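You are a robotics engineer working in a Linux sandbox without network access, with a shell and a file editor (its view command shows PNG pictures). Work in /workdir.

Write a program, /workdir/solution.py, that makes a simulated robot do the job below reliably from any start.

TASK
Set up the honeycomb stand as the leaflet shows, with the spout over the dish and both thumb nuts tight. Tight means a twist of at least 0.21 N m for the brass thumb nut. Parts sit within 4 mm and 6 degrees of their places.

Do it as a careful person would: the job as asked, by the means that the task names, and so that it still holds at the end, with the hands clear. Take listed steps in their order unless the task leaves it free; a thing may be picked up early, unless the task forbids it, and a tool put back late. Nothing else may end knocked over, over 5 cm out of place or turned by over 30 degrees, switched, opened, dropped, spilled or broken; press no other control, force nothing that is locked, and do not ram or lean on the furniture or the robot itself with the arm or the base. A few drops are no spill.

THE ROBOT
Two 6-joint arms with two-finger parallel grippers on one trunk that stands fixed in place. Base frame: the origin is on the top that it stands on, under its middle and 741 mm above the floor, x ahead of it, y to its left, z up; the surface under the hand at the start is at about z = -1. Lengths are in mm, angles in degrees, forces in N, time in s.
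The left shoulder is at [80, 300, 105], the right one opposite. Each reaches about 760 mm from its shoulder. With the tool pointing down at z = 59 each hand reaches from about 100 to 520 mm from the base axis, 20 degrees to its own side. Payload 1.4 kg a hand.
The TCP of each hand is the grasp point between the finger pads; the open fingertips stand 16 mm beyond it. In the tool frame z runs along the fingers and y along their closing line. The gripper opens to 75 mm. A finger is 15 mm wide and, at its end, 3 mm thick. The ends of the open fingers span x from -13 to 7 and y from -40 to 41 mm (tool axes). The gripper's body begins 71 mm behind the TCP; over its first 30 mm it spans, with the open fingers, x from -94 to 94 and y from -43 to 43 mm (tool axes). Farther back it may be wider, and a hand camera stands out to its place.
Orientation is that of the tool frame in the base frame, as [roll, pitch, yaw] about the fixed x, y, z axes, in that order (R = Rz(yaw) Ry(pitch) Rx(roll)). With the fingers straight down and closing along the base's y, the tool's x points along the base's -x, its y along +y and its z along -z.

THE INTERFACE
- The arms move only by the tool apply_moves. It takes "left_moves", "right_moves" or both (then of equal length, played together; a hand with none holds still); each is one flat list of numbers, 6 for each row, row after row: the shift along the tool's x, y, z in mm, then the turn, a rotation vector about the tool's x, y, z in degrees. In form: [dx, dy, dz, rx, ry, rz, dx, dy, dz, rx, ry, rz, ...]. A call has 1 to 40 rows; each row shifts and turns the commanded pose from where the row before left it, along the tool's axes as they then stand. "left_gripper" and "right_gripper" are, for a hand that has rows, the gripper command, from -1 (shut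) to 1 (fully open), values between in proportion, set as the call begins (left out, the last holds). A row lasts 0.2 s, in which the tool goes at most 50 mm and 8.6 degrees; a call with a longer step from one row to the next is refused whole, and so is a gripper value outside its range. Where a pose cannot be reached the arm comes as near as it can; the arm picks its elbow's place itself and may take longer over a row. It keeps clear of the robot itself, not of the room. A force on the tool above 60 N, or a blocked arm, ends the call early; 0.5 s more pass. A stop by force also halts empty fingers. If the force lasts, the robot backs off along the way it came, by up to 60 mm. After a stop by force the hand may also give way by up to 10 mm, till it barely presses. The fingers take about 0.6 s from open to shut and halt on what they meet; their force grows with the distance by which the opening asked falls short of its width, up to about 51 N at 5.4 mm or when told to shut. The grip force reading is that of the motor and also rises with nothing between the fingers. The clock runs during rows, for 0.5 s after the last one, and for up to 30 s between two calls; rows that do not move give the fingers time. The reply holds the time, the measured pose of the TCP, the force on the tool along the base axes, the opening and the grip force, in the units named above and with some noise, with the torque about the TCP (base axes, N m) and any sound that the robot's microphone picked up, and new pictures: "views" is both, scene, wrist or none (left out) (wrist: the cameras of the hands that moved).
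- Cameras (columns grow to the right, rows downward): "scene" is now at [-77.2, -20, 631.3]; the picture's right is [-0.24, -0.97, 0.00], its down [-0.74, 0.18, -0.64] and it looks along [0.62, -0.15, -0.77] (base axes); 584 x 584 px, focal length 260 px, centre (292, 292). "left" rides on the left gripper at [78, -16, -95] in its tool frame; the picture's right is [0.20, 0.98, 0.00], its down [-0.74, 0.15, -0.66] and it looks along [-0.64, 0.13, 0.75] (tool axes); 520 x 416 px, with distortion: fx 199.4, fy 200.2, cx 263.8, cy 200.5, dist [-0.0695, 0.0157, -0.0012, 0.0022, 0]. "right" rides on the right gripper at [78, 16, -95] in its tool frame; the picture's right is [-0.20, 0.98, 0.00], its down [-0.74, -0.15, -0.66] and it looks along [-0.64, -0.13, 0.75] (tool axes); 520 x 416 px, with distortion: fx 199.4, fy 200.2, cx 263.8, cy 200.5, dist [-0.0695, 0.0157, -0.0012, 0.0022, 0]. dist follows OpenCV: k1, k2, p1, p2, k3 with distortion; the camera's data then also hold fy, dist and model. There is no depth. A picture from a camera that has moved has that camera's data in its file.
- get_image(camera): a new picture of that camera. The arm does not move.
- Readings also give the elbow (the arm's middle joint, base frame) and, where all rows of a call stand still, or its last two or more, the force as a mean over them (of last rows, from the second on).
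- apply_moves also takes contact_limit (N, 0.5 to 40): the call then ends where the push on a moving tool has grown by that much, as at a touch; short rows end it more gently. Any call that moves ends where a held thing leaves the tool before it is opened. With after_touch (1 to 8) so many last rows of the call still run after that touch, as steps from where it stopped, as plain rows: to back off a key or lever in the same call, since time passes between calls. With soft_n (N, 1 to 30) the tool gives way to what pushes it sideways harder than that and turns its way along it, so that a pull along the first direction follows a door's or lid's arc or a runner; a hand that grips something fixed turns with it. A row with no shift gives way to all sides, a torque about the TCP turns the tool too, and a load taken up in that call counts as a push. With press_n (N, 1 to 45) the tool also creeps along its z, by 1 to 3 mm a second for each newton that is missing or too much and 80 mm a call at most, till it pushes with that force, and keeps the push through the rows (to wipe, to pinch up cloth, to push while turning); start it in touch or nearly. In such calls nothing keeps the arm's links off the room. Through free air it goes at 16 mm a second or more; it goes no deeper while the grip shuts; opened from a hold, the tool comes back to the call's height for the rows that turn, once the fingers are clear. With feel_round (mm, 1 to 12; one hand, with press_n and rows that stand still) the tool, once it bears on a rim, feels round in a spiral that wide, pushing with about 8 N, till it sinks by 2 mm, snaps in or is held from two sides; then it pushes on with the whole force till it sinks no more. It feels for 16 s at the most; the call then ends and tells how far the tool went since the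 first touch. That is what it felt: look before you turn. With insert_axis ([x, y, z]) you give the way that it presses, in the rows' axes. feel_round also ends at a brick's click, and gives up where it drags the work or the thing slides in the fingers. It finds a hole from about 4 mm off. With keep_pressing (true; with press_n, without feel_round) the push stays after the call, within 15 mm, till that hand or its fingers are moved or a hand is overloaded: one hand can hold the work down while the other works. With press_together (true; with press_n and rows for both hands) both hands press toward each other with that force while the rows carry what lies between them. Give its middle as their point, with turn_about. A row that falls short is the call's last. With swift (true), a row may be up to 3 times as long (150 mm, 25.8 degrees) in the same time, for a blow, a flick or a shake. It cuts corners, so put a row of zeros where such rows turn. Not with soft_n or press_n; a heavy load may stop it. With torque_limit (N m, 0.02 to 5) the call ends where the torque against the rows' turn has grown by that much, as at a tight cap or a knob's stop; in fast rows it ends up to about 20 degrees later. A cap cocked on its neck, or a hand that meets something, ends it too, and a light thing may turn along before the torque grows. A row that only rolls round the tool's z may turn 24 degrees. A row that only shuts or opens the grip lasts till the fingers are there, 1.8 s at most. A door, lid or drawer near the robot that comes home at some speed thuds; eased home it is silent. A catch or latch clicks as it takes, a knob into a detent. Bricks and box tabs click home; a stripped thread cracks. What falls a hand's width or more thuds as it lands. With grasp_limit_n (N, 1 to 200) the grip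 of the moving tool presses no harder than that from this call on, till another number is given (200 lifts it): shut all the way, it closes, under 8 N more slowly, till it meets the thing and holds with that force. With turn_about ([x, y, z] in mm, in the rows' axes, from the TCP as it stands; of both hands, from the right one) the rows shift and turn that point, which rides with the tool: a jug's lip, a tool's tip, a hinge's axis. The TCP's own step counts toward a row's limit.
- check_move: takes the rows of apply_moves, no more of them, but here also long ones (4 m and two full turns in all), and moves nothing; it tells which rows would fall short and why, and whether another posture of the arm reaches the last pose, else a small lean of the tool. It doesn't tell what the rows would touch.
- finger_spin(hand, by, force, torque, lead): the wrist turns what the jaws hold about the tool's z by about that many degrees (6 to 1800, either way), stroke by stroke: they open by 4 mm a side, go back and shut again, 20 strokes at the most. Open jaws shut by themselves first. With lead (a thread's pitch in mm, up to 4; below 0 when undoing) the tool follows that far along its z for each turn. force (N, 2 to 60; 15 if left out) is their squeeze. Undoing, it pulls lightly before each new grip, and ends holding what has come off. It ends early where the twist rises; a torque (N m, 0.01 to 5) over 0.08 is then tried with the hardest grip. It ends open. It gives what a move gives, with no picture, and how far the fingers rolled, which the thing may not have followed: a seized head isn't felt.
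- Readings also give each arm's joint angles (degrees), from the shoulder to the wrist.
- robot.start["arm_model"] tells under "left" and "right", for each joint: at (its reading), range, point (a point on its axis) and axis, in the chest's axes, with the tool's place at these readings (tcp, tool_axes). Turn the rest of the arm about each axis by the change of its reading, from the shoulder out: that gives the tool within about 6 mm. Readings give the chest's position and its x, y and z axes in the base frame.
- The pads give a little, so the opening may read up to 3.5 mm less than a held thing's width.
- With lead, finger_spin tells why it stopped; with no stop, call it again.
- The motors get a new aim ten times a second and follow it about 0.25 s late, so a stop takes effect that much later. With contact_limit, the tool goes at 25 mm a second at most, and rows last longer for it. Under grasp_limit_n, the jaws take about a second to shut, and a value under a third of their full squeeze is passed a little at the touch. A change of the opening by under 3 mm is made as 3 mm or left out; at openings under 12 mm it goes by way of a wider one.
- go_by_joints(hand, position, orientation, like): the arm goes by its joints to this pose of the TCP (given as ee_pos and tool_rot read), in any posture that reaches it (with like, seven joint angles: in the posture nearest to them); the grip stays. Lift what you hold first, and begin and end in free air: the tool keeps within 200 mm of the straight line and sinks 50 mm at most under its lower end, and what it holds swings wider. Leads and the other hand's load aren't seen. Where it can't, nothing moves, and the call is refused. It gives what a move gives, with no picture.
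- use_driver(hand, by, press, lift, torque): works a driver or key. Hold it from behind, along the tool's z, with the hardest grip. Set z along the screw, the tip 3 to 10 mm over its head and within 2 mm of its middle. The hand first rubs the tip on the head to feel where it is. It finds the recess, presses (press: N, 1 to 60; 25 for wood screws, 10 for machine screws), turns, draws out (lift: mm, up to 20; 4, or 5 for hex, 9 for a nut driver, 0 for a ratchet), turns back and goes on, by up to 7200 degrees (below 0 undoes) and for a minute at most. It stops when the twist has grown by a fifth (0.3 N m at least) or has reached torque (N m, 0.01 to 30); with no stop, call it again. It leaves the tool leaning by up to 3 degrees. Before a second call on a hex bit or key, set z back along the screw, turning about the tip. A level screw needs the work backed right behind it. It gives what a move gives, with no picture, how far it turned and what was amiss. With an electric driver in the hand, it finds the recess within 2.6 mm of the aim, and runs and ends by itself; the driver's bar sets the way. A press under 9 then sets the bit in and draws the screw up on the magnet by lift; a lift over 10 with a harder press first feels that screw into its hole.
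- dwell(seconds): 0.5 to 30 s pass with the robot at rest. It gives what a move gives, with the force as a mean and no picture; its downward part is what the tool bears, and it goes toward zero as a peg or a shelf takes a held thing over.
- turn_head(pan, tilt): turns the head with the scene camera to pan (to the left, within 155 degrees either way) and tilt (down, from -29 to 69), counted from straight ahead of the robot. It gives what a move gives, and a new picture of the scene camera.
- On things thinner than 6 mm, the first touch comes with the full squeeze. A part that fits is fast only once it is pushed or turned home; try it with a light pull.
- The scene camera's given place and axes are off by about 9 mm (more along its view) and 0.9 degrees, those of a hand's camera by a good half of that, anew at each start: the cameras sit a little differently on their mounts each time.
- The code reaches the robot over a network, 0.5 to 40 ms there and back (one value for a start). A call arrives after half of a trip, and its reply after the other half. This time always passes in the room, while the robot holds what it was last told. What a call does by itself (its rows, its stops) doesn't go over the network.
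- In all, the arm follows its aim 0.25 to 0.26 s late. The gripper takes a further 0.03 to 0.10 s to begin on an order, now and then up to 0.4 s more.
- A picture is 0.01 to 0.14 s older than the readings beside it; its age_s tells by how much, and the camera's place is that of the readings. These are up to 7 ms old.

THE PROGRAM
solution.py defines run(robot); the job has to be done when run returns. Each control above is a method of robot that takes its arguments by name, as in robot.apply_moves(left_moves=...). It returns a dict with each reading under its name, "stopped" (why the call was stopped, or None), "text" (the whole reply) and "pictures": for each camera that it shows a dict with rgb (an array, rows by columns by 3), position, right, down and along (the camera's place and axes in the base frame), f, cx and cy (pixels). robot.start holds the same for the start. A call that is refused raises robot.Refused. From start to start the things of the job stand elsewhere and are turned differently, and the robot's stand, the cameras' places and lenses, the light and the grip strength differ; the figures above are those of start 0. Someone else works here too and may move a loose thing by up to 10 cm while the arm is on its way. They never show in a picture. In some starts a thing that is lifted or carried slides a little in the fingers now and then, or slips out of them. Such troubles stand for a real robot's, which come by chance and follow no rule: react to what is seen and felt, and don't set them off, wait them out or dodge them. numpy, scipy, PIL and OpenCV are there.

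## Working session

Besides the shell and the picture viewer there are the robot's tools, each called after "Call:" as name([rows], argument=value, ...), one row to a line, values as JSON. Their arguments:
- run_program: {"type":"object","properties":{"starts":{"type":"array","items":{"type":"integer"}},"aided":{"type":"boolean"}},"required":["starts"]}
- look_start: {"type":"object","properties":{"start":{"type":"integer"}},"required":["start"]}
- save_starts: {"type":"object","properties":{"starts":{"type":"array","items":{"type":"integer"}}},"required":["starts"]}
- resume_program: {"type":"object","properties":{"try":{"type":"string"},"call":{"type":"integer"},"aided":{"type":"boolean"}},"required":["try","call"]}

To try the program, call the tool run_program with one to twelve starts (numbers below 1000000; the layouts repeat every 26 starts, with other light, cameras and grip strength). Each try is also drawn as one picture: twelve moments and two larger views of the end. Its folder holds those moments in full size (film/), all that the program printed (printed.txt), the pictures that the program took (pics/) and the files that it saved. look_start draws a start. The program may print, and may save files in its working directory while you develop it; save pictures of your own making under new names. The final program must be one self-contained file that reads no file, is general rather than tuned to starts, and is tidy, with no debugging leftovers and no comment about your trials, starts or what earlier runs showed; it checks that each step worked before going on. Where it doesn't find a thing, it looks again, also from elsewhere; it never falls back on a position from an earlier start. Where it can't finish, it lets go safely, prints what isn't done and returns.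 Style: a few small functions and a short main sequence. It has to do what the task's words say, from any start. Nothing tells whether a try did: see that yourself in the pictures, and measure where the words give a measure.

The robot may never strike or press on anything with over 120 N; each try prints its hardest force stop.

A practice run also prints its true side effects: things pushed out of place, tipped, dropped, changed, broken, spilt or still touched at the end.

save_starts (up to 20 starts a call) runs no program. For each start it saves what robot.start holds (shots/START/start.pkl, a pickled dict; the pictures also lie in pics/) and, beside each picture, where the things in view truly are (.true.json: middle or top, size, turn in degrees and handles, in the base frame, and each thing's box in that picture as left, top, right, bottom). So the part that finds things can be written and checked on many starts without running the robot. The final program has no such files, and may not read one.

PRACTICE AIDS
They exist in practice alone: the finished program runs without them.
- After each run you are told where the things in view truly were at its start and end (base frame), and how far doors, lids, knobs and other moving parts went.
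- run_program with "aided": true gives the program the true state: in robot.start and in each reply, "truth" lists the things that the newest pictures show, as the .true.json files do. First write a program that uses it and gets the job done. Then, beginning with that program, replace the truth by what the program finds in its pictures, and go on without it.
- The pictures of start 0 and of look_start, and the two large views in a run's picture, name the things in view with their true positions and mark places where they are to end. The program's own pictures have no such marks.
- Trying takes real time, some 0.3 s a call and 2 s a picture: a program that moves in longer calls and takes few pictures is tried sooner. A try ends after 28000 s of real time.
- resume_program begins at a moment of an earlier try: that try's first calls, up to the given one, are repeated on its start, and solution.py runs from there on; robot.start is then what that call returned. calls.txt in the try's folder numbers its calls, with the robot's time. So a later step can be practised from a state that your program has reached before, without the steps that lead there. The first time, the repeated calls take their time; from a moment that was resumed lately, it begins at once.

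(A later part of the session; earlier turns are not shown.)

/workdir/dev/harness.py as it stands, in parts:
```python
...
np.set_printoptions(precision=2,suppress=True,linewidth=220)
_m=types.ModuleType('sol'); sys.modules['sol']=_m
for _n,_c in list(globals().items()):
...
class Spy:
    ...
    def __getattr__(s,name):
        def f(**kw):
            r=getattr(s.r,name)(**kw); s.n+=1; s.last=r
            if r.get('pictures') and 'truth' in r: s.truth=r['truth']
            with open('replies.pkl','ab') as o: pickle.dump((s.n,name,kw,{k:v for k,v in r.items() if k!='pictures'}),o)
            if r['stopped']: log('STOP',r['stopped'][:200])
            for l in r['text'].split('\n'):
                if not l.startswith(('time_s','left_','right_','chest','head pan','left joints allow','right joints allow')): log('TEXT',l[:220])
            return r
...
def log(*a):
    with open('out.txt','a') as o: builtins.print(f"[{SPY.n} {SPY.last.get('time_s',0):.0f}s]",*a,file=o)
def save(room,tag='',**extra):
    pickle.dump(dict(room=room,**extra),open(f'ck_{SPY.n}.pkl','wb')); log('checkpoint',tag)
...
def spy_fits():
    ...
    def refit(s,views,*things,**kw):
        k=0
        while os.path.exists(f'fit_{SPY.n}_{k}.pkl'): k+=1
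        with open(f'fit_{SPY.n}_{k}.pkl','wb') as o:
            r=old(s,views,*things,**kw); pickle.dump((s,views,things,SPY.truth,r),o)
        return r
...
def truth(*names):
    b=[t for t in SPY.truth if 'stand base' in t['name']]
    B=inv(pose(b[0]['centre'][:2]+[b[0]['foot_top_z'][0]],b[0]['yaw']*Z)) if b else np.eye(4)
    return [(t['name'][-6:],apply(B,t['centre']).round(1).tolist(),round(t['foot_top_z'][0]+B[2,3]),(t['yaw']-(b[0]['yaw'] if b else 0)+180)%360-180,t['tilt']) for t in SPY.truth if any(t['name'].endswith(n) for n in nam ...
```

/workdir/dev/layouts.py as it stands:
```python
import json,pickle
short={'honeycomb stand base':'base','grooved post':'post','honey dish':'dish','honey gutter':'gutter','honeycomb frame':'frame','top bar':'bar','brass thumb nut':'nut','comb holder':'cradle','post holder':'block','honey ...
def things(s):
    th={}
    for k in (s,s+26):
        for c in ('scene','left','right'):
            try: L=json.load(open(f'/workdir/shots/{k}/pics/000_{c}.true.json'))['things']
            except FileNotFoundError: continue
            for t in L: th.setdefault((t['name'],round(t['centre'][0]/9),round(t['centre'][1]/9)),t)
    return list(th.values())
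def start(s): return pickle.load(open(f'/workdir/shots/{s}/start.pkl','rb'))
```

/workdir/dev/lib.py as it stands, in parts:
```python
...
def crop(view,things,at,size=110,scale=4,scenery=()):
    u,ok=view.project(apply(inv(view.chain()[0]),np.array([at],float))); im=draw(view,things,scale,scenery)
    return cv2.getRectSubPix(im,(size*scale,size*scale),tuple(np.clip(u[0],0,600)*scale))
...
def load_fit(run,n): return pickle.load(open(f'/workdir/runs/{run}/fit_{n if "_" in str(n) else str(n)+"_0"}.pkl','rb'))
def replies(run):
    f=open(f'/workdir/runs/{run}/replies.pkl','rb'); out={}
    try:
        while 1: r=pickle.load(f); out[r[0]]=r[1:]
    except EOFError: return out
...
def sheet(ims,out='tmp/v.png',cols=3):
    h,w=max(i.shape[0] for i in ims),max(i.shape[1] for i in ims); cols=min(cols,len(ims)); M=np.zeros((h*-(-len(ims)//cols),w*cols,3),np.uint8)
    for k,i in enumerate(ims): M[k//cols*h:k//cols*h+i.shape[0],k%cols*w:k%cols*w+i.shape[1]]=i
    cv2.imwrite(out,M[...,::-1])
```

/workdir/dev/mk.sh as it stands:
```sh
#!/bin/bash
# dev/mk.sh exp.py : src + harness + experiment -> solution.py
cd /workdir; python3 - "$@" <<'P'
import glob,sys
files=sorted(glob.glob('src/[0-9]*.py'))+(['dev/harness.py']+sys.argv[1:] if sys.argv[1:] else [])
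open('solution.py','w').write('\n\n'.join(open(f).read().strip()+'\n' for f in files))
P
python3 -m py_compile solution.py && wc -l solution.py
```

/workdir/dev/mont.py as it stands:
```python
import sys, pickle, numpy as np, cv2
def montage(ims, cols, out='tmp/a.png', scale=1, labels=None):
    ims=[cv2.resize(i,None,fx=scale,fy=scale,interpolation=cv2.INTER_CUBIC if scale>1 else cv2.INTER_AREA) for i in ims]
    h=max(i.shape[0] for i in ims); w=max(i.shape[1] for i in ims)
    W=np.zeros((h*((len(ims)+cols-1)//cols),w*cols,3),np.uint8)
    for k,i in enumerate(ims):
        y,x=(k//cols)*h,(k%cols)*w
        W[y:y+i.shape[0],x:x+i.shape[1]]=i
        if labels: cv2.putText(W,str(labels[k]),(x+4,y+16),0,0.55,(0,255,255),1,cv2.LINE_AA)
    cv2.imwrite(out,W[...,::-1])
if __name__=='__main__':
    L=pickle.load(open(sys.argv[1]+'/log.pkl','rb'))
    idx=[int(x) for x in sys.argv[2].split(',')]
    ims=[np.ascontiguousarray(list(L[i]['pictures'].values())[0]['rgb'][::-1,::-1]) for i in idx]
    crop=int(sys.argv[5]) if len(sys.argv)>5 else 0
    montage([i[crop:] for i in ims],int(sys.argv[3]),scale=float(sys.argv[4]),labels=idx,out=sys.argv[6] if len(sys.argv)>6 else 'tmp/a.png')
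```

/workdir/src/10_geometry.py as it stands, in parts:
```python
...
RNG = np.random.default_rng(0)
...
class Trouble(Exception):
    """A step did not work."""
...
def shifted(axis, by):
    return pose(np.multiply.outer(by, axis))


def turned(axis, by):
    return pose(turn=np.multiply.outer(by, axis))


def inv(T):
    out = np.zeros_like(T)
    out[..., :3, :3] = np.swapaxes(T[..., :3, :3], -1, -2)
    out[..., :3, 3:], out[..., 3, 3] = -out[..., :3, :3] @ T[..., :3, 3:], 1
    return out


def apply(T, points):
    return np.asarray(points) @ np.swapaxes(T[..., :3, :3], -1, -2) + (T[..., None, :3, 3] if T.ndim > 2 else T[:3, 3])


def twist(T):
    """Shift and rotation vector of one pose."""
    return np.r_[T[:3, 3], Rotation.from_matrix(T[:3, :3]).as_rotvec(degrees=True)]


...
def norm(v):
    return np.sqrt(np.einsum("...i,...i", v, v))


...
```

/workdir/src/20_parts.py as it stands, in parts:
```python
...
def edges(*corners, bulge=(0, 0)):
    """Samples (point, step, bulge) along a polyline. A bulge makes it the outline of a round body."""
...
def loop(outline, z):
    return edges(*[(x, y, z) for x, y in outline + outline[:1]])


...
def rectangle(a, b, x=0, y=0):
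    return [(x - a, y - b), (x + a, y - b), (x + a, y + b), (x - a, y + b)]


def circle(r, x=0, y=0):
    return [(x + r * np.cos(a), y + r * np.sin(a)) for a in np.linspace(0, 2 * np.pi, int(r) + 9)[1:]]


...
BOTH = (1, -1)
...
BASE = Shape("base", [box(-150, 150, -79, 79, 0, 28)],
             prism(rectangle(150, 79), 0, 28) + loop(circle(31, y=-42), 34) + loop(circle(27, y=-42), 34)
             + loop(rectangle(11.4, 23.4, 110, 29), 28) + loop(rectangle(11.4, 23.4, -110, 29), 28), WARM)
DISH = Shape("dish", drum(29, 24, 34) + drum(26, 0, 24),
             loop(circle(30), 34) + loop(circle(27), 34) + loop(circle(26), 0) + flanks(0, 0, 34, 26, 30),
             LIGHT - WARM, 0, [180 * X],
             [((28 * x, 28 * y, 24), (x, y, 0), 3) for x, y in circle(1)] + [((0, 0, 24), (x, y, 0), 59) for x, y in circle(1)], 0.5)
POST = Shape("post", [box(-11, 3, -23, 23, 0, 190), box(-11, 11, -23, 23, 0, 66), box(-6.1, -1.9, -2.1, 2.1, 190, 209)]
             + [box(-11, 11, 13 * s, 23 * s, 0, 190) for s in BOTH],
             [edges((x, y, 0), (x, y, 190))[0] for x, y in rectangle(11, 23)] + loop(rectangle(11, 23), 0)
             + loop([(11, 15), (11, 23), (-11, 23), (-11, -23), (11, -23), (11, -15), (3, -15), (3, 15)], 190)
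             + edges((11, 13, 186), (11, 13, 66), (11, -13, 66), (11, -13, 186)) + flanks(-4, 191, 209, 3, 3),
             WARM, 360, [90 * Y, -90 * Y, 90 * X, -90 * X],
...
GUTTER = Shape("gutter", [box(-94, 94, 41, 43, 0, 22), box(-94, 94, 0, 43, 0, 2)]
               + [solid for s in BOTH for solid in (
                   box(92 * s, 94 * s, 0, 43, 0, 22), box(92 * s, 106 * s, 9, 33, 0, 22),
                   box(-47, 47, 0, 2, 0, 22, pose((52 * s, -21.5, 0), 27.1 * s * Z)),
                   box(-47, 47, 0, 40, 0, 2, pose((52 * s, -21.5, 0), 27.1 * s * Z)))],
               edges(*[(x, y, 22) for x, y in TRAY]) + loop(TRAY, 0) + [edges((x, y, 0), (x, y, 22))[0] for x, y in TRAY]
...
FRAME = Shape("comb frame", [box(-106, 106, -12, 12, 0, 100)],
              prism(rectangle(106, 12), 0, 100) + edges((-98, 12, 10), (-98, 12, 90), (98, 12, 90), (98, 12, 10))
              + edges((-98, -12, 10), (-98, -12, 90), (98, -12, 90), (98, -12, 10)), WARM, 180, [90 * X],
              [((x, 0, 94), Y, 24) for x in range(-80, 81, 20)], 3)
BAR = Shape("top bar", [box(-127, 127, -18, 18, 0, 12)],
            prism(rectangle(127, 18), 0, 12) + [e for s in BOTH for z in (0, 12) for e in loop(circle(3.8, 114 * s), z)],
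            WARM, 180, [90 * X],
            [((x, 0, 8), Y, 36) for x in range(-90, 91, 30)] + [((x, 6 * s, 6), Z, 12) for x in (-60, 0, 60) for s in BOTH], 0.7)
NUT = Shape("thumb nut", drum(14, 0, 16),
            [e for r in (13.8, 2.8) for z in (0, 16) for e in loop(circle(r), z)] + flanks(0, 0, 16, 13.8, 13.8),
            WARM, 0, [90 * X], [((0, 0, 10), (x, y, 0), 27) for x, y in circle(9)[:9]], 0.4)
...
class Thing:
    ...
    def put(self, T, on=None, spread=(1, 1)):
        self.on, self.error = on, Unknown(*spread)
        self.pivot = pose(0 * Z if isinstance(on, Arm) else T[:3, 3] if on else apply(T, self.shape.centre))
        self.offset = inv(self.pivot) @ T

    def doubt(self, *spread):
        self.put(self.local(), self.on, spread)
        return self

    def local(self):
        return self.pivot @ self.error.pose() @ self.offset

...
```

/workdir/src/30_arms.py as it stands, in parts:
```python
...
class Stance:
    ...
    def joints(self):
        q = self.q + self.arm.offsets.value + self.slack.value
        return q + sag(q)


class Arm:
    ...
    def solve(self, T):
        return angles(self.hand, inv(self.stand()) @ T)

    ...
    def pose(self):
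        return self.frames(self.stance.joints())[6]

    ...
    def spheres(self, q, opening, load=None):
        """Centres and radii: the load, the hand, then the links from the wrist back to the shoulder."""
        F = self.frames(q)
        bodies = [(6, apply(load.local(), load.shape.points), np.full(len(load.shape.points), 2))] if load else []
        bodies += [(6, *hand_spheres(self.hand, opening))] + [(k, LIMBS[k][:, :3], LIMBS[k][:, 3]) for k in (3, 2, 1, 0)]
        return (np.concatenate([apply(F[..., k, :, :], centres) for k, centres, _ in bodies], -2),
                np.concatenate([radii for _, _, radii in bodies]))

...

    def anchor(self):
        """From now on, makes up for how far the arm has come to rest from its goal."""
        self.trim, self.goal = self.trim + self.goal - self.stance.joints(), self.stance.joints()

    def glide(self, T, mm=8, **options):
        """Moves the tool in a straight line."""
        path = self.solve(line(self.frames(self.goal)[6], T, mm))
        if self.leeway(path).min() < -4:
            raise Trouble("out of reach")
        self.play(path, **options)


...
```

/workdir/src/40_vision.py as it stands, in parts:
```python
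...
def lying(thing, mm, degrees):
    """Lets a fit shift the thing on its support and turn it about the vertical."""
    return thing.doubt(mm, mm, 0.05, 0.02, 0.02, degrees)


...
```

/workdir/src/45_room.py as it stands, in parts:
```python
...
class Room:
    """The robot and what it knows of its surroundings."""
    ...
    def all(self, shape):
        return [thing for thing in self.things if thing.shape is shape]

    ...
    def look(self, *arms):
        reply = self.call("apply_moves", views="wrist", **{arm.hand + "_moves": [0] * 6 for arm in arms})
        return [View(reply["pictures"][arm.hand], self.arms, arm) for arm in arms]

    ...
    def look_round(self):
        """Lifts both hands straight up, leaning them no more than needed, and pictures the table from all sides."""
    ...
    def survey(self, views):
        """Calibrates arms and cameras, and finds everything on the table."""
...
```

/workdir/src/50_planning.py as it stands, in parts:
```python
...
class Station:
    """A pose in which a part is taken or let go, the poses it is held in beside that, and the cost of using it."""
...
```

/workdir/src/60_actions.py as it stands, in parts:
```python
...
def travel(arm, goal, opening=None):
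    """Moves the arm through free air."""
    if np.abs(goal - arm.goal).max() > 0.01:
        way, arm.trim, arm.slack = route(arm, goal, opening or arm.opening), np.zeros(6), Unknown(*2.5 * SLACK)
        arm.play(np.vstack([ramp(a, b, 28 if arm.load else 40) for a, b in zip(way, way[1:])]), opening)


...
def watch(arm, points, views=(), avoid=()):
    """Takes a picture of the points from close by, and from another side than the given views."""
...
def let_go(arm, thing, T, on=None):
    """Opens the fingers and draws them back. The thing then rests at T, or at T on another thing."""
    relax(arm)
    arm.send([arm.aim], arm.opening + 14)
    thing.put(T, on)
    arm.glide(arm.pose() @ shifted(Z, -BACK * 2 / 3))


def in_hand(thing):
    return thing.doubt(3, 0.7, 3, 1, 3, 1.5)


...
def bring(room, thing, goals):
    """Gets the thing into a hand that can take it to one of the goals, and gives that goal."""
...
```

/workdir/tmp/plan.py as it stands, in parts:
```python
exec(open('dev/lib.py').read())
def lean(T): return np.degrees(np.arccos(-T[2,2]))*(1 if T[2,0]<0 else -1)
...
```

Call:
resume_program(try="010_start0", call=91, aided=true)

```text
start 0: the program ran to its end; ended at 445 s after 133 calls; force stops 0; side effects: hc post0 is still touched; picture: runs/012_start0/film.png
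truly, at the start (base frame, mm): honeycomb stand base middle [355.0, -46.0, 16.0], turned -95.0 degrees; grooved post middle [194.0, -52.0, 103.0], turned 42.0 degrees; grooved post middle [498.0, 86.0, 103.0], turned 177.0 degrees; honey dish middle [206.0, -301.0, 16.0], turned 80.0 degrees; honey gutter middle [231.0, -492.0, 10.0], turned -60.0 degrees; honeycomb frame middle [435.0, 262.0, 55.0], turned -93.0 degrees; top bar middle [492.0, -390.0, 5.0], turned 136.0 degrees; brass thumb nut middle [502.0, -17.0, 7.0], turned 103.0 degrees; brass thumb nut middle [113.0, -100.0, 7.0], turned -180.0 degrees; comb holder middle [435.0, 262.0, 10.0], turned -93.0 degrees; post holder middle [272.0, 238.0, 13.0], turned -85.0 degrees; honeycomb stand leaflet middle [641.0, -6.0, 131.0], turned -84.0 degrees
truly, at the end (base frame, mm): honeycomb stand base middle [355.0, -46.0, 16.0], turned -95.0 degrees; grooved post middle [374.0, -158.0, 137.0], turned 85.0 degrees; grooved post middle [498.0, 86.0, 103.0], turned 177.0 degrees; honey dish middle [315.0, -42.0, 43.0], turned -40.0 degrees; honey gutter middle [231.0, -492.0, 10.0], turned -60.0 degrees; honeycomb frame middle [435.0, 262.0, 55.0], turned -93.0 degrees; top bar middle [492.0, -390.0, 5.0], turned 136.0 degrees; brass thumb nut middle [502.0, -17.0, 7.0], turned 103.0 degrees; brass thumb nut middle [113.0, -100.0, 7.0], turned -180.0 degrees; honeycomb stand leaflet middle [641.0, -6.0, 131.0], turned -84.0 degrees; post holder middle [272.0, 238.0, 13.0], turned -85.0 degrees; comb holder middle [435.0, 262.0, 10.0], turned -93.0 degrees
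```

```bash
cd /workdir; d=$(ls -d runs/* | tail -1); echo $d; cut -c1-260 $d/out.txt
```

```text
runs/012_start0
[92 283s] 12 [-2.1  -0.4  13.79 -0.11  0.29  0.45]
[93 284s] 6 [-0.34 -0.54  2.19  0.39  0.13 -0.68]
[94 285s] 4 [-0.46  0.7   2.75  0.33  0.07  0.07]
[98 298s] (array([0.55, 0.44]), array([511, 510])) [-0.81  1.74  3.32  0.42  0.11 -0.11] [('d post', [110.9, 28.8, 133.0], 28, -180.0, 1), ('d post', [-144.0, 131.0, 104.0], 0, -88.0, 0)]
[102 302s] peck [0.3  0.57 3.71] [ 0.03 -0.08  0.31 -0.06 -0.05  0.11] [ 0.16  0.16 -7.64  0.11 -0.03  0.08]
[107 307s] peck [0.38 0.27 3.47] [-0.19  1.36 -1.71  0.59  0.23  0.06] [  0.14   0.91 -10.81   0.43   0.12   0.02]
[112 312s] peck [0.13 0.16 4.55] [-0.49  0.74 -1.46  0.24  0.21 -0.06] [-0.39  1.21 -9.49  0.42  0.22 -0.  ]
[117 318s] peck [-0.13 -0.36  5.9 ] [ 0.15  0.28 -3.09  0.26  0.01 -0.15] [-0.2  -0.17 -9.26  0.34  0.12 -0.29]
[122 323s] peck [-0.2  -1.41  6.07] [-0.55 -0.49 -3.    0.16  0.2  -0.2 ] [ -0.42  -0.15 -10.92   0.32   0.31   0.  ]
[127 328s] peck [-0.2   1.5   4.35] [-1.01 -0.09 -0.5   0.08  0.17  0.01] [-0.42  0.5  -8.15  0.26  0.09  0.04]
[132 333s] peck [-0.52  0.69  1.68] [-0.84  1.08  1.43  0.42  0.21 -0.06] [-0.73  0.82 -7.21 -0.07 -0.03 -0.13]
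[137 338s] peck [ 0.22 -0.02  4.02] [-0.12  0.88 -0.67  0.25  0.11 -0.06] [-0.16  0.78 -7.72  0.41  0.23 -0.16]
[142 344s] peck [ 0.39 -0.61  4.02] [-0.09  1.03 -3.39  0.42  0.22  0.02] [-0.18  0.64 -9.66  0.32  0.23 -0.21]
[147 349s] peck [0.4  1.01 1.87] [-0.09  1.37  1.13 -0.    0.08  0.05] [ 0.22  1.   -4.25  0.08  0.09  0.07]
[152 354s] peck [-0.03 -0.27  3.25] [-0.68  1.47 -0.51  0.36 -0.01 -0.  ] [-0.46  0.59 -7.14  0.12 -0.13 -0.06]
[157 359s] peck [ 0.58 -0.09  5.03] [ 0.56  0.31 -1.73  0.12 -0.13  0.14] [ 0.61 -0.01 -8.35  0.12 -0.13  0.09]
[162 364s] peck [0.5  0.07 2.05] [ 0.06 -0.08  0.2  -0.14 -0.07  0.3 ] [-0.02  0.25 -5.87 -0.29 -0.2   0.39]
[167 369s] peck [-0.09 -0.11  5.82] [ 0.11 -0.15 -2.93  0.1  -0.02  0.01] [-0.08 -0.08 -5.78 -0.23 -0.16 -0.03]
[172 374s] peck [0.5  0.09 4.63] [ 0.14 -0.14 -1.53  0.1  -0.03  0.05] [ 0.32  0.15 -5.39  0.03 -0.13 -0.02]
[177 379s] peck [-0.25 -0.1   4.3 ] [ 0.15  0.02  0.79  0.18 -0.01 -0.08] [-0.06  0.13 -5.74  0.1  -0.02 -0.  ]
[182 384s] peck [0.06 0.23 4.99] [ 0.22  0.23 -0.61 -0.07 -0.03  0.03] [ 0.19 -0.25 -5.85 -0.16 -0.04 -0.02]
[187 389s] peck [0.5  0.54 4.17] [ 0.5   0.54  4.07  0.1  -0.02  0.09] [ 0.55 -0.13 -3.08  0.02 -0.03  0.05]
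[192 394s] peck [-0.01 -0.18  5.37] [-0.5   0.06  0.   -0.08  0.07 -0.05] [-0.25  0.01 -5.68 -0.23 -0.16 -0.06]
[197 400s] peck [-0.09  0.23  3.51] [ 0.26 -0.11  1.15  0.28 -0.01  0.06] [ 0.18  0.2  -5.53  0.36 -0.   -0.  ]
[202 405s] peck [-0.27 -0.31  2.4 ] [-0.02 -0.36 -0.66  0.01  0.07  0.04] [ 0.05 -0.13 -5.53  0.09  0.08  0.09]
[207 410s] peck [ 0.17 -0.1   2.4 ] [ 0.05  0.   -0.95  0.26  0.09  0.06] [-0.29 -0.08 -5.12  0.09  0.08  0.05]
[212 415s] peck [-0.15  0.05  2.46] [ 0.05  0.16  1.38 -0.32 -0.16 -0.05] [-0.16  0.15 -5.85 -0.4  -0.17 -0.04]
[217 420s] peck [-0.04  0.08  5.11] [-0.36 -0.32 -1.44  0.27  0.08  0.06] [-0.36  0.15 -5.48  0.2  -0.03  0.1 ]
[221 441s] TEXT the right tool went since the first touch: [0.7, -0.5, 0.0]
[221 441s] feel [ 3.54  0.   -7.68 -0.26 -0.87  1.19]
[222 442s] halt [ 3.94  0.16 -5.9  -0.26 -0.96  1.06] [ 0.03 -0.03 -0.35  0.27  0.05  0.17]
[223 444s] up [ 3.18  0.21 19.6  -0.56 -0.75  0.73] [-0.   -0.08  0.7  -0.2  -0.36  0.23]
[224 445s] (array([0.57, 0.54]), array([421, 327])) [6.48 0.09 8.67 0.22 0.83 1.27] [-0.08  1.21  9.16 -0.12  0.08 -0.37] [('d post', [109.9, 28.7, 138.0], 34, -180.0, 0), ('d post', [-144.0, 131.0, 104.0], 0, -88.0, 0)]
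[224 445s] checkpoint post hover
```

```bash
cd /workdir && cat > tmp/a.py <<'E'
exec(open('dev/lib.py').read())
ims=[]
for run,n in (('010_start0',91),('012_start0',98),('012_start0',224),('010_start3',89)):
    room,views,things,tr,res=load_fit(run,n)
    for v in views:
        im=crop(v,list(things),things[0].pose()[:3,3],90,5,room.things); cv2.putText(im,f'{n} {v.arm.hand}',(4,16),0,.6,(255,255,0),2); ims.append(im)
sheet(ims,cols=4)
R=replies('012_start0')
for n in (92,95,100,150,200,220,221,222,223,224): print(n,R[n][2]['right_gripper_width'],R[n][2]['right_grip_force'],R[n][2]['right_force'],[ (t['centre'],t['foot_top_z']) for t in R[n][2].get('truth',[]) if t['name']=='grooved post'][:1])
E
python3 tmp/a.py; ls -l --time-style=full-iso runs/012_start0 runs/012_start0/pics | cut -c24-
```

```text
92 45.9 50.6 [0.0, -0.3, -0.2] [([375.0, -160.0, 143.0], [39.0, 248.0])]
95 45.9 50.9 [0.0, -0.7, -1.3] [([374.0, -159.0, 132.0], [27.0, 237.0])]
100 45.9 50.7 [0.7, 0.2, -0.3] [([375.0, -158.0, 133.0], [28.0, 237.0])]
150 45.9 50.5 [2.9, -0.1, -0.4] [([376.0, -158.0, 132.0], [27.0, 236.0])]
200 45.5 50.3 [0.7, 0.7, -0.8] [([375.0, -158.0, 120.0], [15.0, 225.0])]
220 45.5 50.9 [1.6, -0.2, 1.0] [([375.0, -158.0, 123.0], [18.0, 227.0])]
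221 45.5 50.8 [-2.9, -1.2, 7.6] [([375.0, -159.0, 112.0], [8.0, 217.0])]
222 45.5 50.6 [2.2, 0.3, 2.4] [([375.0, -159.0, 112.0], [8.0, 217.0])]
223 45.5 50.3 [0.2, 0.5, -0.8] [([374.0, -158.0, 137.0], [33.0, 242.0])]
224 45.5 51.3 [-0.2, -0.3, -1.7] [([374.0, -158.0, 137.0], [33.0, 242.0])]


t    5230 1970-01-01 00:00:00.000000000 +0000 calls.txt
t   11629 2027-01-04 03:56:59.867788209 +0000 ck_224.pkl
t    4096 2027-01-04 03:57:24.757728974 +0000 film
t 1154302 1970-01-01 00:00:00.000000000 +0000 film.png
t  619174 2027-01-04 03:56:59.861728064 +0000 fit_224_0.pkl
t  896344 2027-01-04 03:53:11.905719732 +0000 fit_98_0.pkl
t    3581 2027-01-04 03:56:59.867788209 +0000 out.txt
t    4096 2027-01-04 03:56:59.720752128 +0000 pics
t       0 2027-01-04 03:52:45.839480070 +0000 printed.txt
t  484454 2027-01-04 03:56:59.733728059 +0000 replies.pkl
t   62476 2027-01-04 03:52:45.560399737 +0000 solution.py



t    276 1970-01-01 00:00:00.000000000 +0000 120_left.json
t 262964 1970-01-01 00:00:00.000000000 +0000 120_left.png
t    275 1970-01-01 00:00:00.000000000 +0000 124_left.json
t 261311 1970-01-01 00:00:00.000000000 +0000 124_left.png
t    274 1970-01-01 00:00:00.000000000 +0000 124_right.json
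t 278241 1970-01-01 00:00:00.000000000 +0000 124_right.png
t    273 1970-01-01 00:00:00.000000000 +0000 128_left.json
t 299544 1970-01-01 00:00:00.000000000 +0000 128_left.png
t    272 1970-01-01 00:00:00.000000000 +0000 261_left.json
t 298564 1970-01-01 00:00:00.000000000 +0000 261_left.png
t    275 1970-01-01 00:00:00.000000000 +0000 261_right.json
t 280582 1970-01-01 00:00:00.000000000 +0000 261_right.png
```

View /workdir/tmp/v.png

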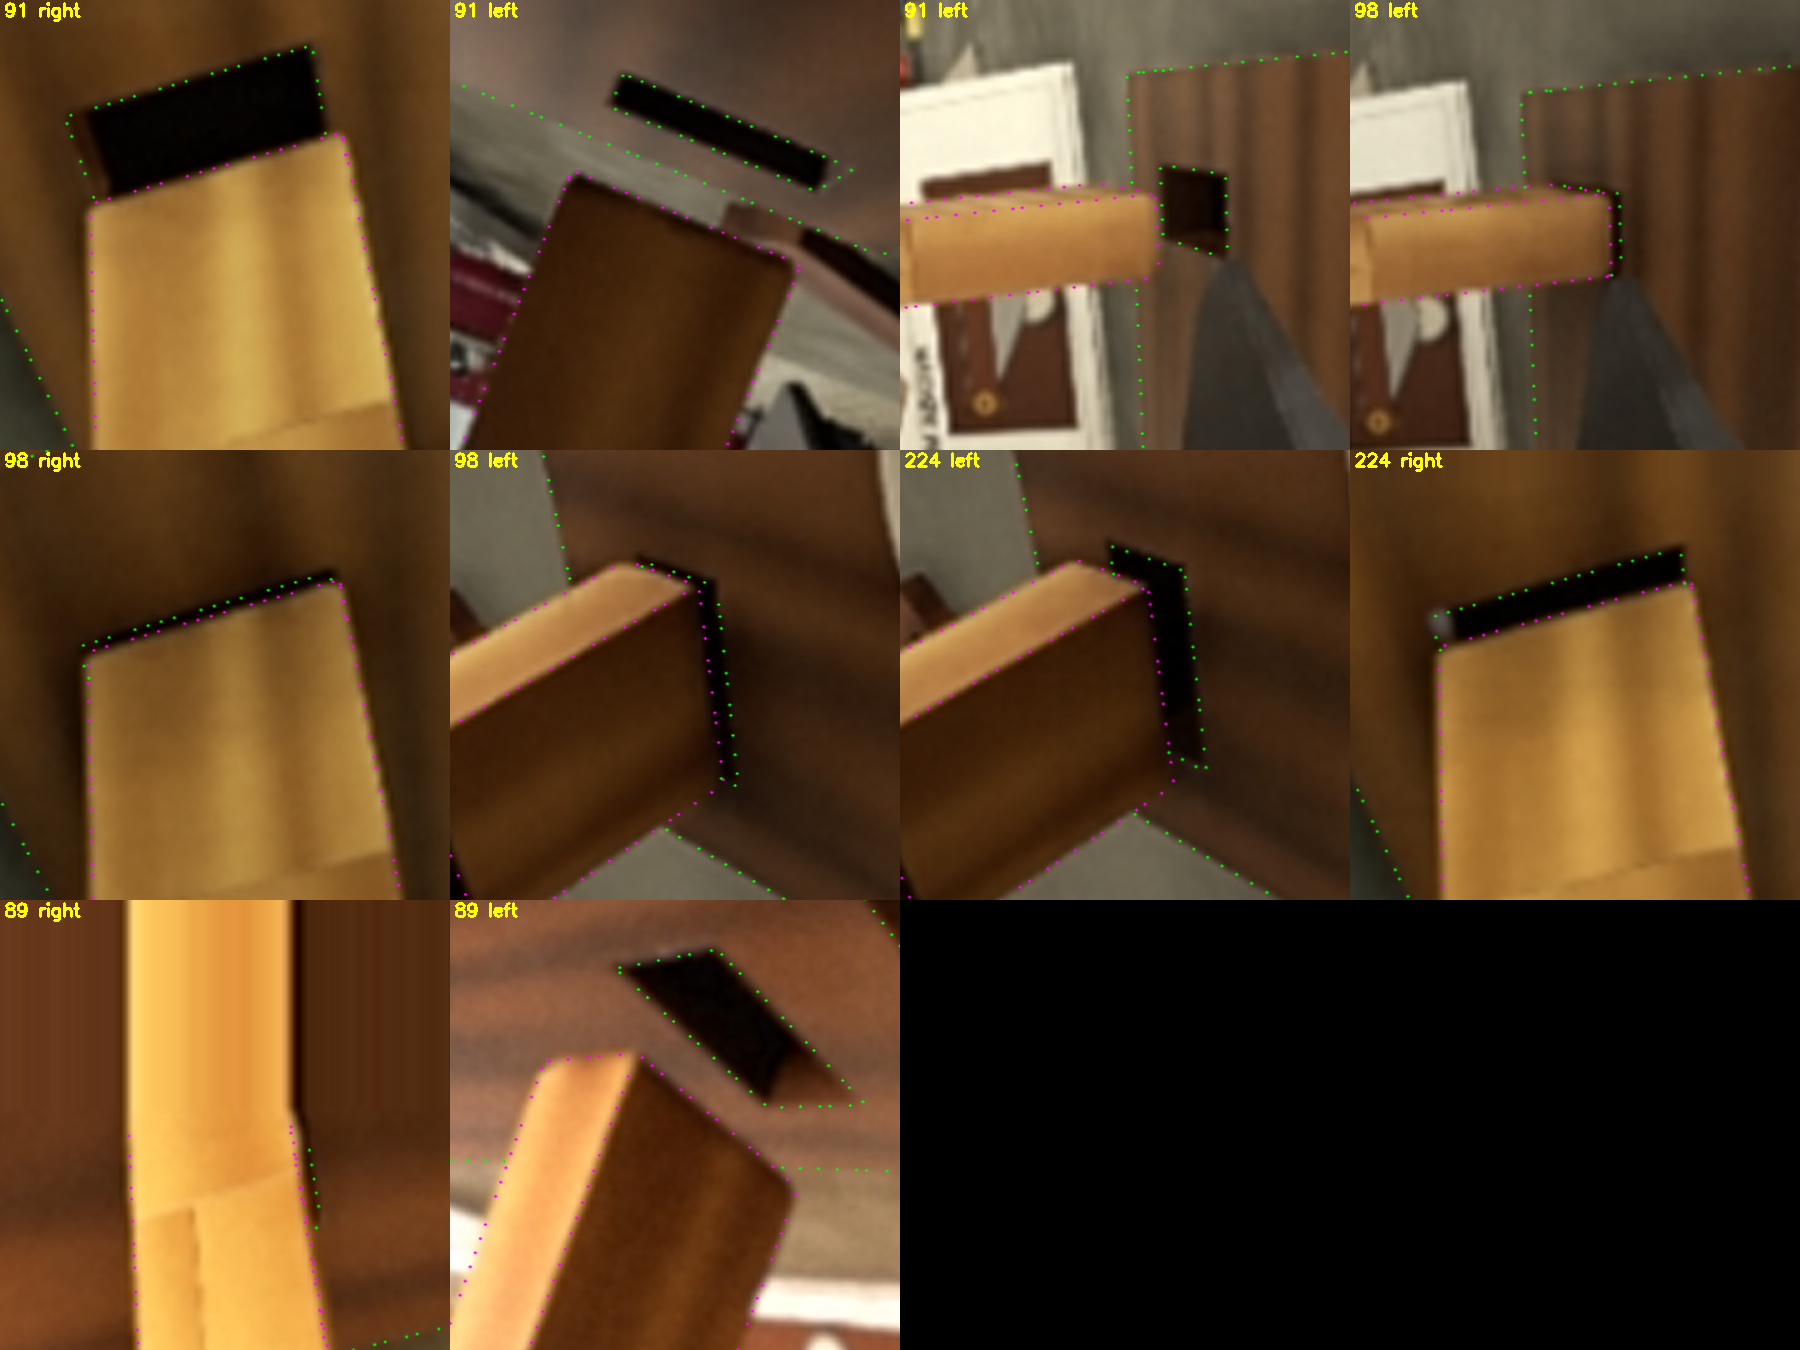

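```bash
cd /workdir && cat > tmp/a.py <<'E'
exec(open('dev/lib.py').read())
R={**replies('010_start0'),**replies('012_start0')}
o=[]
for n in range(83,225):
    r=R[n][2]; t=[t for t in r['truth'] if t['name']=='grooved post'][0]; o.append(f"{n}:{t['foot_top_z'][0]:.0f}/{r['right_ee_pos'][2]-np.mean([*t['foot_top_z'],t['centre'][2]]):.1f}")
print(' '.join(o))
E
python3 tmp/a.py
```

```text
83:-1/57.3 84:30/57.8 85:30/57.7 86:46/52.3 87:46/52.3 88:46/52.3 89:46/52.2 90:46/52.2 91:46/52.2 92:39/51.9 93:27/52.3 94:27/52.1 95:27/52.1 96:27/52.1 97:27/52.1 98:27/52.1 99:30/52.7 100:28/52.0 101:24/52.6 102:17/52.0 103:33/52.4 104:31/52.2 105:27/52.3 106:22/52.0 107:13/52.0 108:29/51.8 109:31/52.0 110:29/51.8 111:22/52.4 112:14/52.3 113:29/51.9 114:31/51.8 115:30/51.9 116:21/52.5 117:15/52.3 118:27/52.5 119:31/51.7 120:30/52.4 121:21/52.6 122:13/51.9 123:29/51.9 124:30/52.0 125:28/52.2 126:23/52.4 127:16/51.7 128:31/52.2 129:30/52.4 130:26/52.2 131:25/52.2 132:17/52.5 133:33/52.2 134:30/51.8 135:29/51.7 136:23/52.2 137:16/52.1 138:30/52.1 139:31/51.9 140:28/52.0 141:20/52.4 142:14/52.2 143:28/52.1 144:31/52.0 145:26/52.6 146:26/51.8 147:20/52.0 148:34/52.0 149:27/52.5 150:27/52.5 151:23/52.3 152:17/52.5 153:33/52.2 154:30/51.9 155:30/51.8 156:23/51.9 157:8/60.3 158:19/63.1 159:19/63.1 160:15/63.2 161:13/63.9 162:8/62.9 163:20/63.2 164:20/63.1 165:19/63.1 166:10/63.0 167:8/63.0 168:18/63.1 169:18/63.1 170:18/63.3 171:11/63.4 172:8/63.3 173:20/63.0 174:20/63.0 175:17/63.3 176:14/62.7 177:8/62.9 178:18/63.1 179:18/63.2 180:18/63.0 181:13/63.1 182:8/62.9 183:17/63.0 184:17/63.1 185:17/63.1 186:17/63.0 187:10/62.9 188:18/63.3 189:18/63.5 190:18/63.3 191:13/63.3 192:8/63.1 193:21/63.5 194:20/63.0 195:17/63.1 196:14/63.0 197:8/63.0 198:20/62.8 199:20/63.4 200:15/63.4 201:12/63.3 202:8/63.1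 203:21/63.3 204:19/62.9 205:15/63.3 206:12/63.2 207:8/63.5 208:20/63.1 209:20/63.3 210:15/63.5 211:14/63.5 212:8/63.0 213:18/63.2 214:19/62.9 215:18/63.0 216:11/63.4 217:8/63.1 218:19/63.3 219:19/63.5 220:18/63.5 221:8/61.1 222:8/62.9 223:33/63.5 224:33/63.4
```

```bash
cd /workdir && python3 - <<'E'
p='src/20_parts.py'; s=open(p).read()
s=s.replace("[edges((x, y, 0), (x, y, 190))[0] for x, y in rectangle(11, 23)] + loop(rectangle(11, 23), 0)","[edges((x, y, 2), (x, y, 190))[0] for x, y in rectangle(11, 23)] + loop(rectangle(11, 23), 2)")
open(p,'w').write(s)
p='src/30_arms.py'; s=open(p).read()
s=s.replace('''    def anchor(self):
        """From now on, makes up for how far the arm has come to rest from its goal."""
        self.trim, self.goal = self.trim + self.goal - self.stance.joints(), self.stance.joints()
''','''    def anchor(self, share=0.7):
        """From now on, makes up for how far the arm has come to rest from its goal."""
        miss = share * (self.goal - self.stance.joints())
        self.trim, self.goal = self.trim + miss, self.goal - miss
''')
open(p,'w').write(s)
p='src/60_actions.py'; s=open(p).read()
s=s.replace("thing.doubt(3, 0.7, 3, 1, 3, 1.5)","thing.doubt(4, 0.7, 4, 1, 4, 1.5)")
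s+='''

class Place:
    """Where a part belongs on the base, how far it slides down to get there, and the spots that have to mate."""

    def __init__(self, shape, T, depth, marks, drops=(0,)):
        self.shape, self.T, self.depth, self.marks, self.drops = shape, T, depth, apply(T, marks), drops
        self.ways = turned(Z, np.arange(0, 360, shape.period or 15))
        if shape is BAR:
            self.ways = np.vstack([self.ways, self.ways @ pose(2 * shape.centre, 180 * X)])

    def goals(self, base):
        return [Station("goal", base.pose() @ self.T @ shifted(Z, drop) @ way, self.depth + 12 - drop, drop / 3, -30 * (self.shape is NUT))
                for way in self.ways for drop in self.drops]


def around(r, z, *spots):
    return [(x + r * c, y + r * s, z) for x, y in spots for c, s in circle(1)]


PLACES = [Place(DISH, pose((0, -42, 27)), 7, around(32, 8, (0, 0))),
          *[Place(POST, pose((110 * s, 29, 9), (90 + 90 * s) * Z), 19, around(26, 22, (0, 0))) for s in BOTH],
          Place(GUTTER, pose((0, 8, 75)), 138, around(8, 128, (104, 21), (-104, 21)), (0, 10, 20, 35, 50)),
          Place(FRAME, pose((0, 29, 97)), 116, around(8, 106, (104, 0), (-104, 0)), (0, 10, 20, 35, 50)),
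          Place(BAR, pose((0, 29, 199)), 19, around(5, 18, (114, 0), (-114, 0)), (0, 5, 12)),
          *[Place(NUT, pose((114 * s, 29, 215)), 3, around(5, 3, (0, 0))) for s in BOTH]]


def fit_in(thing, place, goal):
    arm, room = thing.on, thing.on.room
    base = room.all(BASE)[0]
    home = inv(base.pose()) @ goal.T
    drop = (apply(home, thing.shape.centre) - apply(place.T, thing.shape.centre))[2]
    home = shifted(Z, -drop) @ home

    def tool(*offset):
        return base.pose() @ pose(offset) @ home @ inv(thing.local())

    def miss():
        return apply(inv(base.pose()) @ thing.pose() @ inv(home), place.marks - place.depth * Z) - (place.marks - place.depth * Z)

    def state():
        return twist(inv(base.pose() @ home) @ thing.pose()), truth(thing.shape.name[-4:])

    travel(arm, arm.solve(tool(0, 0, place.depth + 12)))
    views = room.look(arm)
    way = arm.solve(shifted(Z, np.linspace(0, place.depth, 5)) @ tool(0, 0, 0))
    avoid = [np.c_[arm.spheres(q, 75, thing)] for q in way]
    for _ in range(2):
        views += watch(arm.other, apply(base.pose(), place.marks), views[1:], avoid)
    for attempt in range(6):
        print("hover", room.refit(views, in_hand(thing), lying(base, 3, 1)), thing.error.value, *state())
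        jitter = RNG.normal(size=2) * 0.5 * attempt ** 0.5
        for _ in range(6):
            arm.anchor()
            arm.glide(tool(*jitter, place.depth + 4), 3)
            if norm((miss() - (*jitter, place.depth + 4)) * (1, 1, 0.25)).max() < 0.9:
                break
        print("settled", _, *state())
        for height in np.linspace(place.depth, drop - 7, int(place.depth / 22) + 2)[1:]:
            arm.glide(tool(*jitter, height), 4)
            print("down", round(height), *state())
            if miss()[:, 2].mean() > max(height + 9, drop + 3):
                break
        else:
            break
        arm.glide(tool(*jitter, place.depth + 8), 5)
        views = room.look(*room.arms)
    else:
        raise Trouble("it does not go in")
    if thing.shape is not NUT:
        let_go(arm, thing, home, base)
        print("final", room.refit(room.look(*room.arms), thing.doubt(1, 1, 4, 1, 1, 1), lying(base, 3, 1)), *state())
        thing.put(home, base)
'''
open(p,'w').write(s)
p='dev/harness.py'; s=open(p).read()
s=s.replace("if r.get('pictures') and 'truth' in r: s.truth=r['truth']","if 'truth' in r: s.truth=r['truth']")
s=s.replace("""{SPY.last.get('time_s',0):.0f}s]""","""{SPY.last.get('time_s',0):.0f}s {time.time()-_T0:.0f}r]""").replace("_m=types.ModuleType","_T0=time.time(); _m=types.ModuleType")
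open(p,'w').write(s)
E
cat > tmp/e1.py <<'E'
def run(robot):
    global print; print=log
    robot=Spy(robot); spy_fits(); room=Room(robot)
    try:
        views=room.look_round(); pickle.dump((room,views),open('survey.pkl','wb')); room.survey(views); save(room,'survey')
        base=room.all(BASE)[0]
        for place in PLACES[:-1]:
            thing=[t for t in room.all(place.shape) if not t.on][0]
            g=bring(room,thing,place.goals(base)); log('grasp',thing.on.hand,twist(inv(thing.local()))); save(room,'brought',g=g,thing=thing)
            if place.shape is NUT: break
            fit_in(thing,place,g); save(room,place.shape.name)
    except Exception: log(traceback.format_exc())
E
dev/mk.sh tmp/e1.py
```

```text
1289 solution.py
```

Call:
run_program(starts=[7,8,21,5,2,14], aided=true)

```text
start 7: the program ran to its end; ended at 304 s after 125 calls; force stops 0; side effects: hc post0 is still touched; picture: runs/013_start7/film.png
truly, at the start (base frame, mm): honeycomb stand base middle [320.0, 96.0, 8.0], turned -96.0 degrees; grooved post middle [381.0, 329.0, 96.0], turned 29.0 degrees; grooved post middle [176.0, 181.0, 96.0], turned 136.0 degrees; honey dish middle [232.0, -162.0, 8.0], turned 71.0 degrees; honey gutter middle [491.0, -327.0, 2.0], turned -85.0 degrees; honeycomb frame middle [471.0, 409.0, 47.0], turned -97.0 degrees; top bar middle [328.0, -202.0, -3.0], turned 72.0 degrees; brass thumb nut middle [483.0, 83.0, -1.0], turned 39.0 degrees; brass thumb nut middle [446.0, -174.0, -1.0], turned -166.0 degrees; post holder middle [317.0, 373.0, 5.0], turned 85.0 degrees; comb holder middle [471.0, 409.0, 2.0], turned -97.0 degrees; honeycomb stand leaflet middle [632.0, 60.0, 124.0], turned -94.0 degrees
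truly, at the end (base frame, mm): honeycomb stand base middle [320.0, 96.0, 8.0], turned -96.0 degrees; grooved post middle [343.0, -13.0, 126.0], turned 86.0 degrees; grooved post middle [176.0, 181.0, 96.0], turned 136.0 degrees; honey dish middle [280.0, 100.0, 35.0], turned 43.0 degrees; honey gutter middle [491.0, -327.0, 2.0], turned -85.0 degrees; honeycomb frame middle [471.0, 409.0, 47.0], turned -97.0 degrees; top bar middle [328.0, -202.0, -3.0], turned 72.0 degrees; brass thumb nut middle [483.0, 83.0, -1.0], turned 39.0 degrees; brass thumb nut middle [446.0, -174.0, -1.0], turned -166.0 degrees; honeycomb stand leaflet middle [632.0, 60.0, 124.0], turned -94.0 degrees; post holder middle [317.0, 373.0, 5.0], turned 85.0 degrees

start 8: the program ran to its end; ended at 708 s after 298 calls; force stops 0; side effects: hc nut0 is still touched; picture: runs/013_start8/film.png
truly, at the start (base frame, mm): honeycomb stand base middle [294.0, 35.0, 8.0], turned 10.0 degrees; grooved post middle [193.0, 445.0, 95.0], turned 124.0 degrees; grooved post middle [468.0, 310.0, 95.0], turned -170.0 degrees; honey dish middle [212.0, -231.0, 8.0], turned 88.0 degrees; honey gutter middle [425.0, -267.0, 2.0], turned -95.0 degrees; honeycomb frame middle [355.0, 269.0, 47.0], turned -75.0 degrees; top bar middle [317.0, -207.0, -3.0], turned -81.0 degrees; brass thumb nut middle [170.0, -144.0, -1.0], turned -77.0 degrees; brass thumb nut middle [527.0, -344.0, -1.0], turned 111.0 degrees; comb holder middle [355.0, 269.0, 2.0], turned -75.0 degrees; post holder middle [224.0, 317.0, 5.0], turned -85.0 degrees; honeycomb stand leaflet middle [584.0, 38.0, 124.0], turned -86.0 degrees
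truly, at the end (base frame, mm): honeycomb stand base middle [294.0, 35.0, 8.0], turned 10.0 degrees; grooved post middle [397.0, 83.0, 104.0], turned -170.0 degrees; grooved post middle [180.0, 45.0, 104.0], turned 10.0 degrees; honey dish middle [300.0, -7.0, 35.0], turned -30.0 degrees; honey gutter middle [293.0, 43.0, 77.0], turned 10.0 degrees; honeycomb frame middle [289.0, 65.0, 138.0], turned -170.0 degrees; top bar middle [290.0, 64.0, 196.0], turned -171.0 degrees; brass thumb nut middle [171.0, -141.0, 24.0], turned -78.0 degrees; brass thumb nut middle [527.0, -344.0, -1.0], turned 111.0 degrees; honeycomb stand leaflet middle [584.0, 38.0, 124.0], turned -86.0 degrees

start 21: the program ran to its end; ended at 266 s after 101 calls; force stops 0; side effects: hc dish is still touched; picture: runs/013_start21/film.png
truly, at the start (base frame, mm): honeycomb stand base middle [291.0, -58.0, 12.0], turned 9.0 degrees; grooved post middle [182.0, 121.0, 100.0], turned 19.0 degrees; grooved post middle [222.0, 358.0, 100.0], turned -51.0 degrees; honey dish middle [285.0, -362.0, 12.0], turned 21.0 degrees; honey gutter middle [509.0, -430.0, 6.0], turned -79.0 degrees; honeycomb frame middle [505.0, 201.0, 51.0], turned -101.0 degrees; top bar middle [390.0, -370.0, 1.0], turned -85.0 degrees; brass thumb nut middle [144.0, -283.0, 3.0], turned -162.0 degrees; brass thumb nut middle [134.0, -202.0, 3.0], turned 34.0 degrees; post holder middle [353.0, 258.0, 9.0], turned -94.0 degrees; comb holder middle [505.0, 201.0, 6.0], turned -101.0 degrees; honeycomb stand leaflet middle [665.0, -44.0, 128.0], turned -96.0 degrees
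truly, at the end (base frame, mm): honeycomb stand base middle [291.0, -58.0, 12.0], turned 9.0 degrees; grooved post middle [182.0, 121.0, 100.0], turned 19.0 degrees; honey dish middle [295.0, -100.0, 48.0], turned 71.0 degrees; honey gutter middle [509.0, -430.0, 6.0], turned -79.0 degrees; honeycomb frame middle [505.0, 201.0, 51.0], turned -101.0 degrees; top bar middle [390.0, -370.0, 1.0], turned -85.0 degrees; brass thumb nut middle [144.0, -283.0, 3.0], turned -162.0 degrees; brass thumb nut middle [134.0, -202.0, 3.0], turned 34.0 degrees; honeycomb stand leaflet middle [665.0, -44.0, 128.0], turned -96.0 degrees; post holder middle [353.0, 258.0, 9.0], turned -94.0 degrees; comb holder middle [505.0, 201.0, 6.0], turned -101.0 degrees

start 5: the program ran to its end; ended at 532 s after 218 calls; force stops 0; side effects: hc nut1 is still touched; picture: runs/013_start5/film.png
truly, at the start (base frame, mm): honeycomb stand base middle [319.0, -240.0, 15.0], turned 13.0 degrees; grooved post middle [92.0, -31.0, 103.0], turned -72.0 degrees; grooved post middle [206.0, 24.0, 103.0], turned 140.0 degrees; honey dish middle [187.0, -638.0, 15.0], turned -50.0 degrees; honey gutter middle [422.0, -507.0, 9.0], turned -100.0 degrees; honeycomb frame middle [454.0, 8.0, 54.0], turned -102.0 degrees; top bar middle [318.0, -594.0, 4.0], turned -91.0 degrees; brass thumb nut middle [191.0, -482.0, 6.0], turned 127.0 degrees; post holder middle [316.0, 104.0, 12.0], turned -96.0 degrees; honeycomb stand leaflet middle [630.0, -222.0, 131.0], turned -96.0 degrees; comb holder middle [454.0, 8.0, 9.0], turned -102.0 degrees
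truly, at the end (base frame, mm): honeycomb stand base middle [319.0, -240.0, 15.0], turned 13.0 degrees; grooved post middle [205.0, -236.0, 112.0], turned 13.0 degrees; grooved post middle [420.0, -187.0, 112.0], turned -167.0 degrees; honey gutter middle [318.0, -231.0, 84.0], turned 13.0 degrees; honeycomb frame middle [313.0, -211.0, 145.0], turned -167.0 degrees; top bar middle [312.0, -213.0, 203.0], turned 13.0 degrees; brass thumb nut middle [191.0, -482.0, 6.0], turned 127.0 degrees; brass thumb nut middle [156.0, -414.0, 37.0], turned 49.0 degrees

start 2: the program ran to its end; ended at 246 s after 83 calls; force stops 0; side effects: hc post1 is still touched; picture: runs/013_start2/film.png
truly, at the start (base frame, mm): honeycomb stand base middle [263.0, 57.0, 9.0], turned -91.0 degrees; grooved post middle [132.0, 361.0, 96.0], turned 80.0 degrees; grooved post middle [81.0, 124.0, 96.0], turned 64.0 degrees; honey dish middle [31.0, -125.0, 9.0], turned -134.0 degrees; honey gutter middle [492.0, -333.0, 3.0], turned 51.0 degrees; honeycomb frame middle [403.0, 386.0, 48.0], turned -94.0 degrees; top bar middle [224.0, -261.0, -2.0], turned -103.0 degrees; brass thumb nut middle [434.0, 72.0, 0.0], turned 28.0 degrees; brass thumb nut middle [438.0, -35.0, 0.0], turned -175.0 degrees; comb holder middle [403.0, 386.0, 3.0], turned -94.0 degrees; post holder middle [235.0, 352.0, 6.0], turned -89.0 degrees; honeycomb stand leaflet middle [579.0, 70.0, 124.0], turned -86.0 degrees
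truly, at the end (base frame, mm): honeycomb stand base middle [263.0, 57.0, 9.0], turned -91.0 degrees; grooved post middle [132.0, 361.0, 96.0], turned 80.0 degrees; grooved post middle [80.0, 120.0, 97.0], turned 64.0 degrees; honey dish middle [222.0, 59.0, 36.0], turned 168.0 degrees; honey gutter middle [492.0, -333.0, 3.0], turned 51.0 degrees; honeycomb frame middle [403.0, 386.0, 48.0], turned -94.0 degrees; top bar middle [224.0, -261.0, -2.0], turned -103.0 degrees; brass thumb nut middle [434.0, 72.0, 0.0], turned 28.0 degrees; brass thumb nut middle [438.0, -35.0, 0.0], turned -175.0 degrees; comb holder middle [403.0, 386.0, 3.0], turned -94.0 degrees

start 14: the program ran to its end; ended at 265 s after 82 calls; force stops 0; side effects: none; picture: runs/013_start14/film.png
truly, at the start (base frame, mm): honeycomb stand base middle [339.0, 140.0, 15.0], turned -173.0 degrees; grooved post middle [172.0, 372.0, 103.0], turned 176.0 degrees; grooved post middle [555.0, 390.0, 103.0], turned 83.0 degrees; honey dish middle [94.0, -83.0, 15.0], turned 60.0 degrees; honey gutter middle [560.0, -221.0, 9.0], turned -10.0 degrees; honeycomb frame middle [396.0, 393.0, 54.0], turned -99.0 degrees; top bar middle [277.0, -276.0, 4.0], turned -90.0 degrees; brass thumb nut middle [367.0, -14.0, 6.0], turned 63.0 degrees; brass thumb nut middle [385.0, -116.0, 6.0], turned 10.0 degrees; comb holder middle [396.0, 393.0, 9.0], turned -99.0 degrees; post holder middle [274.0, 364.0, 12.0], turned -86.0 degrees; honeycomb stand leaflet middle [615.0, 126.0, 131.0], turned -89.0 degrees
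truly, at the end (base frame, mm): honeycomb stand base middle [339.0, 140.0, 15.0], turned -173.0 degrees; grooved post middle [172.0, 372.0, 103.0], turned 176.0 degrees; grooved post middle [555.0, 390.0, 103.0], turned 83.0 degrees; honey dish middle [333.0, 181.0, 42.0], turned -72.0 degrees; honey gutter middle [560.0, -221.0, 9.0], turned -10.0 degrees; honeycomb frame middle [396.0, 393.0, 54.0], turned -99.0 degrees; top bar middle [277.0, -276.0, 4.0], turned -90.0 degrees; post holder middle [274.0, 364.0, 12.0], turned -86.0 degrees; comb holder middle [396.0, 393.0, 9.0], turned -99.0 degrees
```

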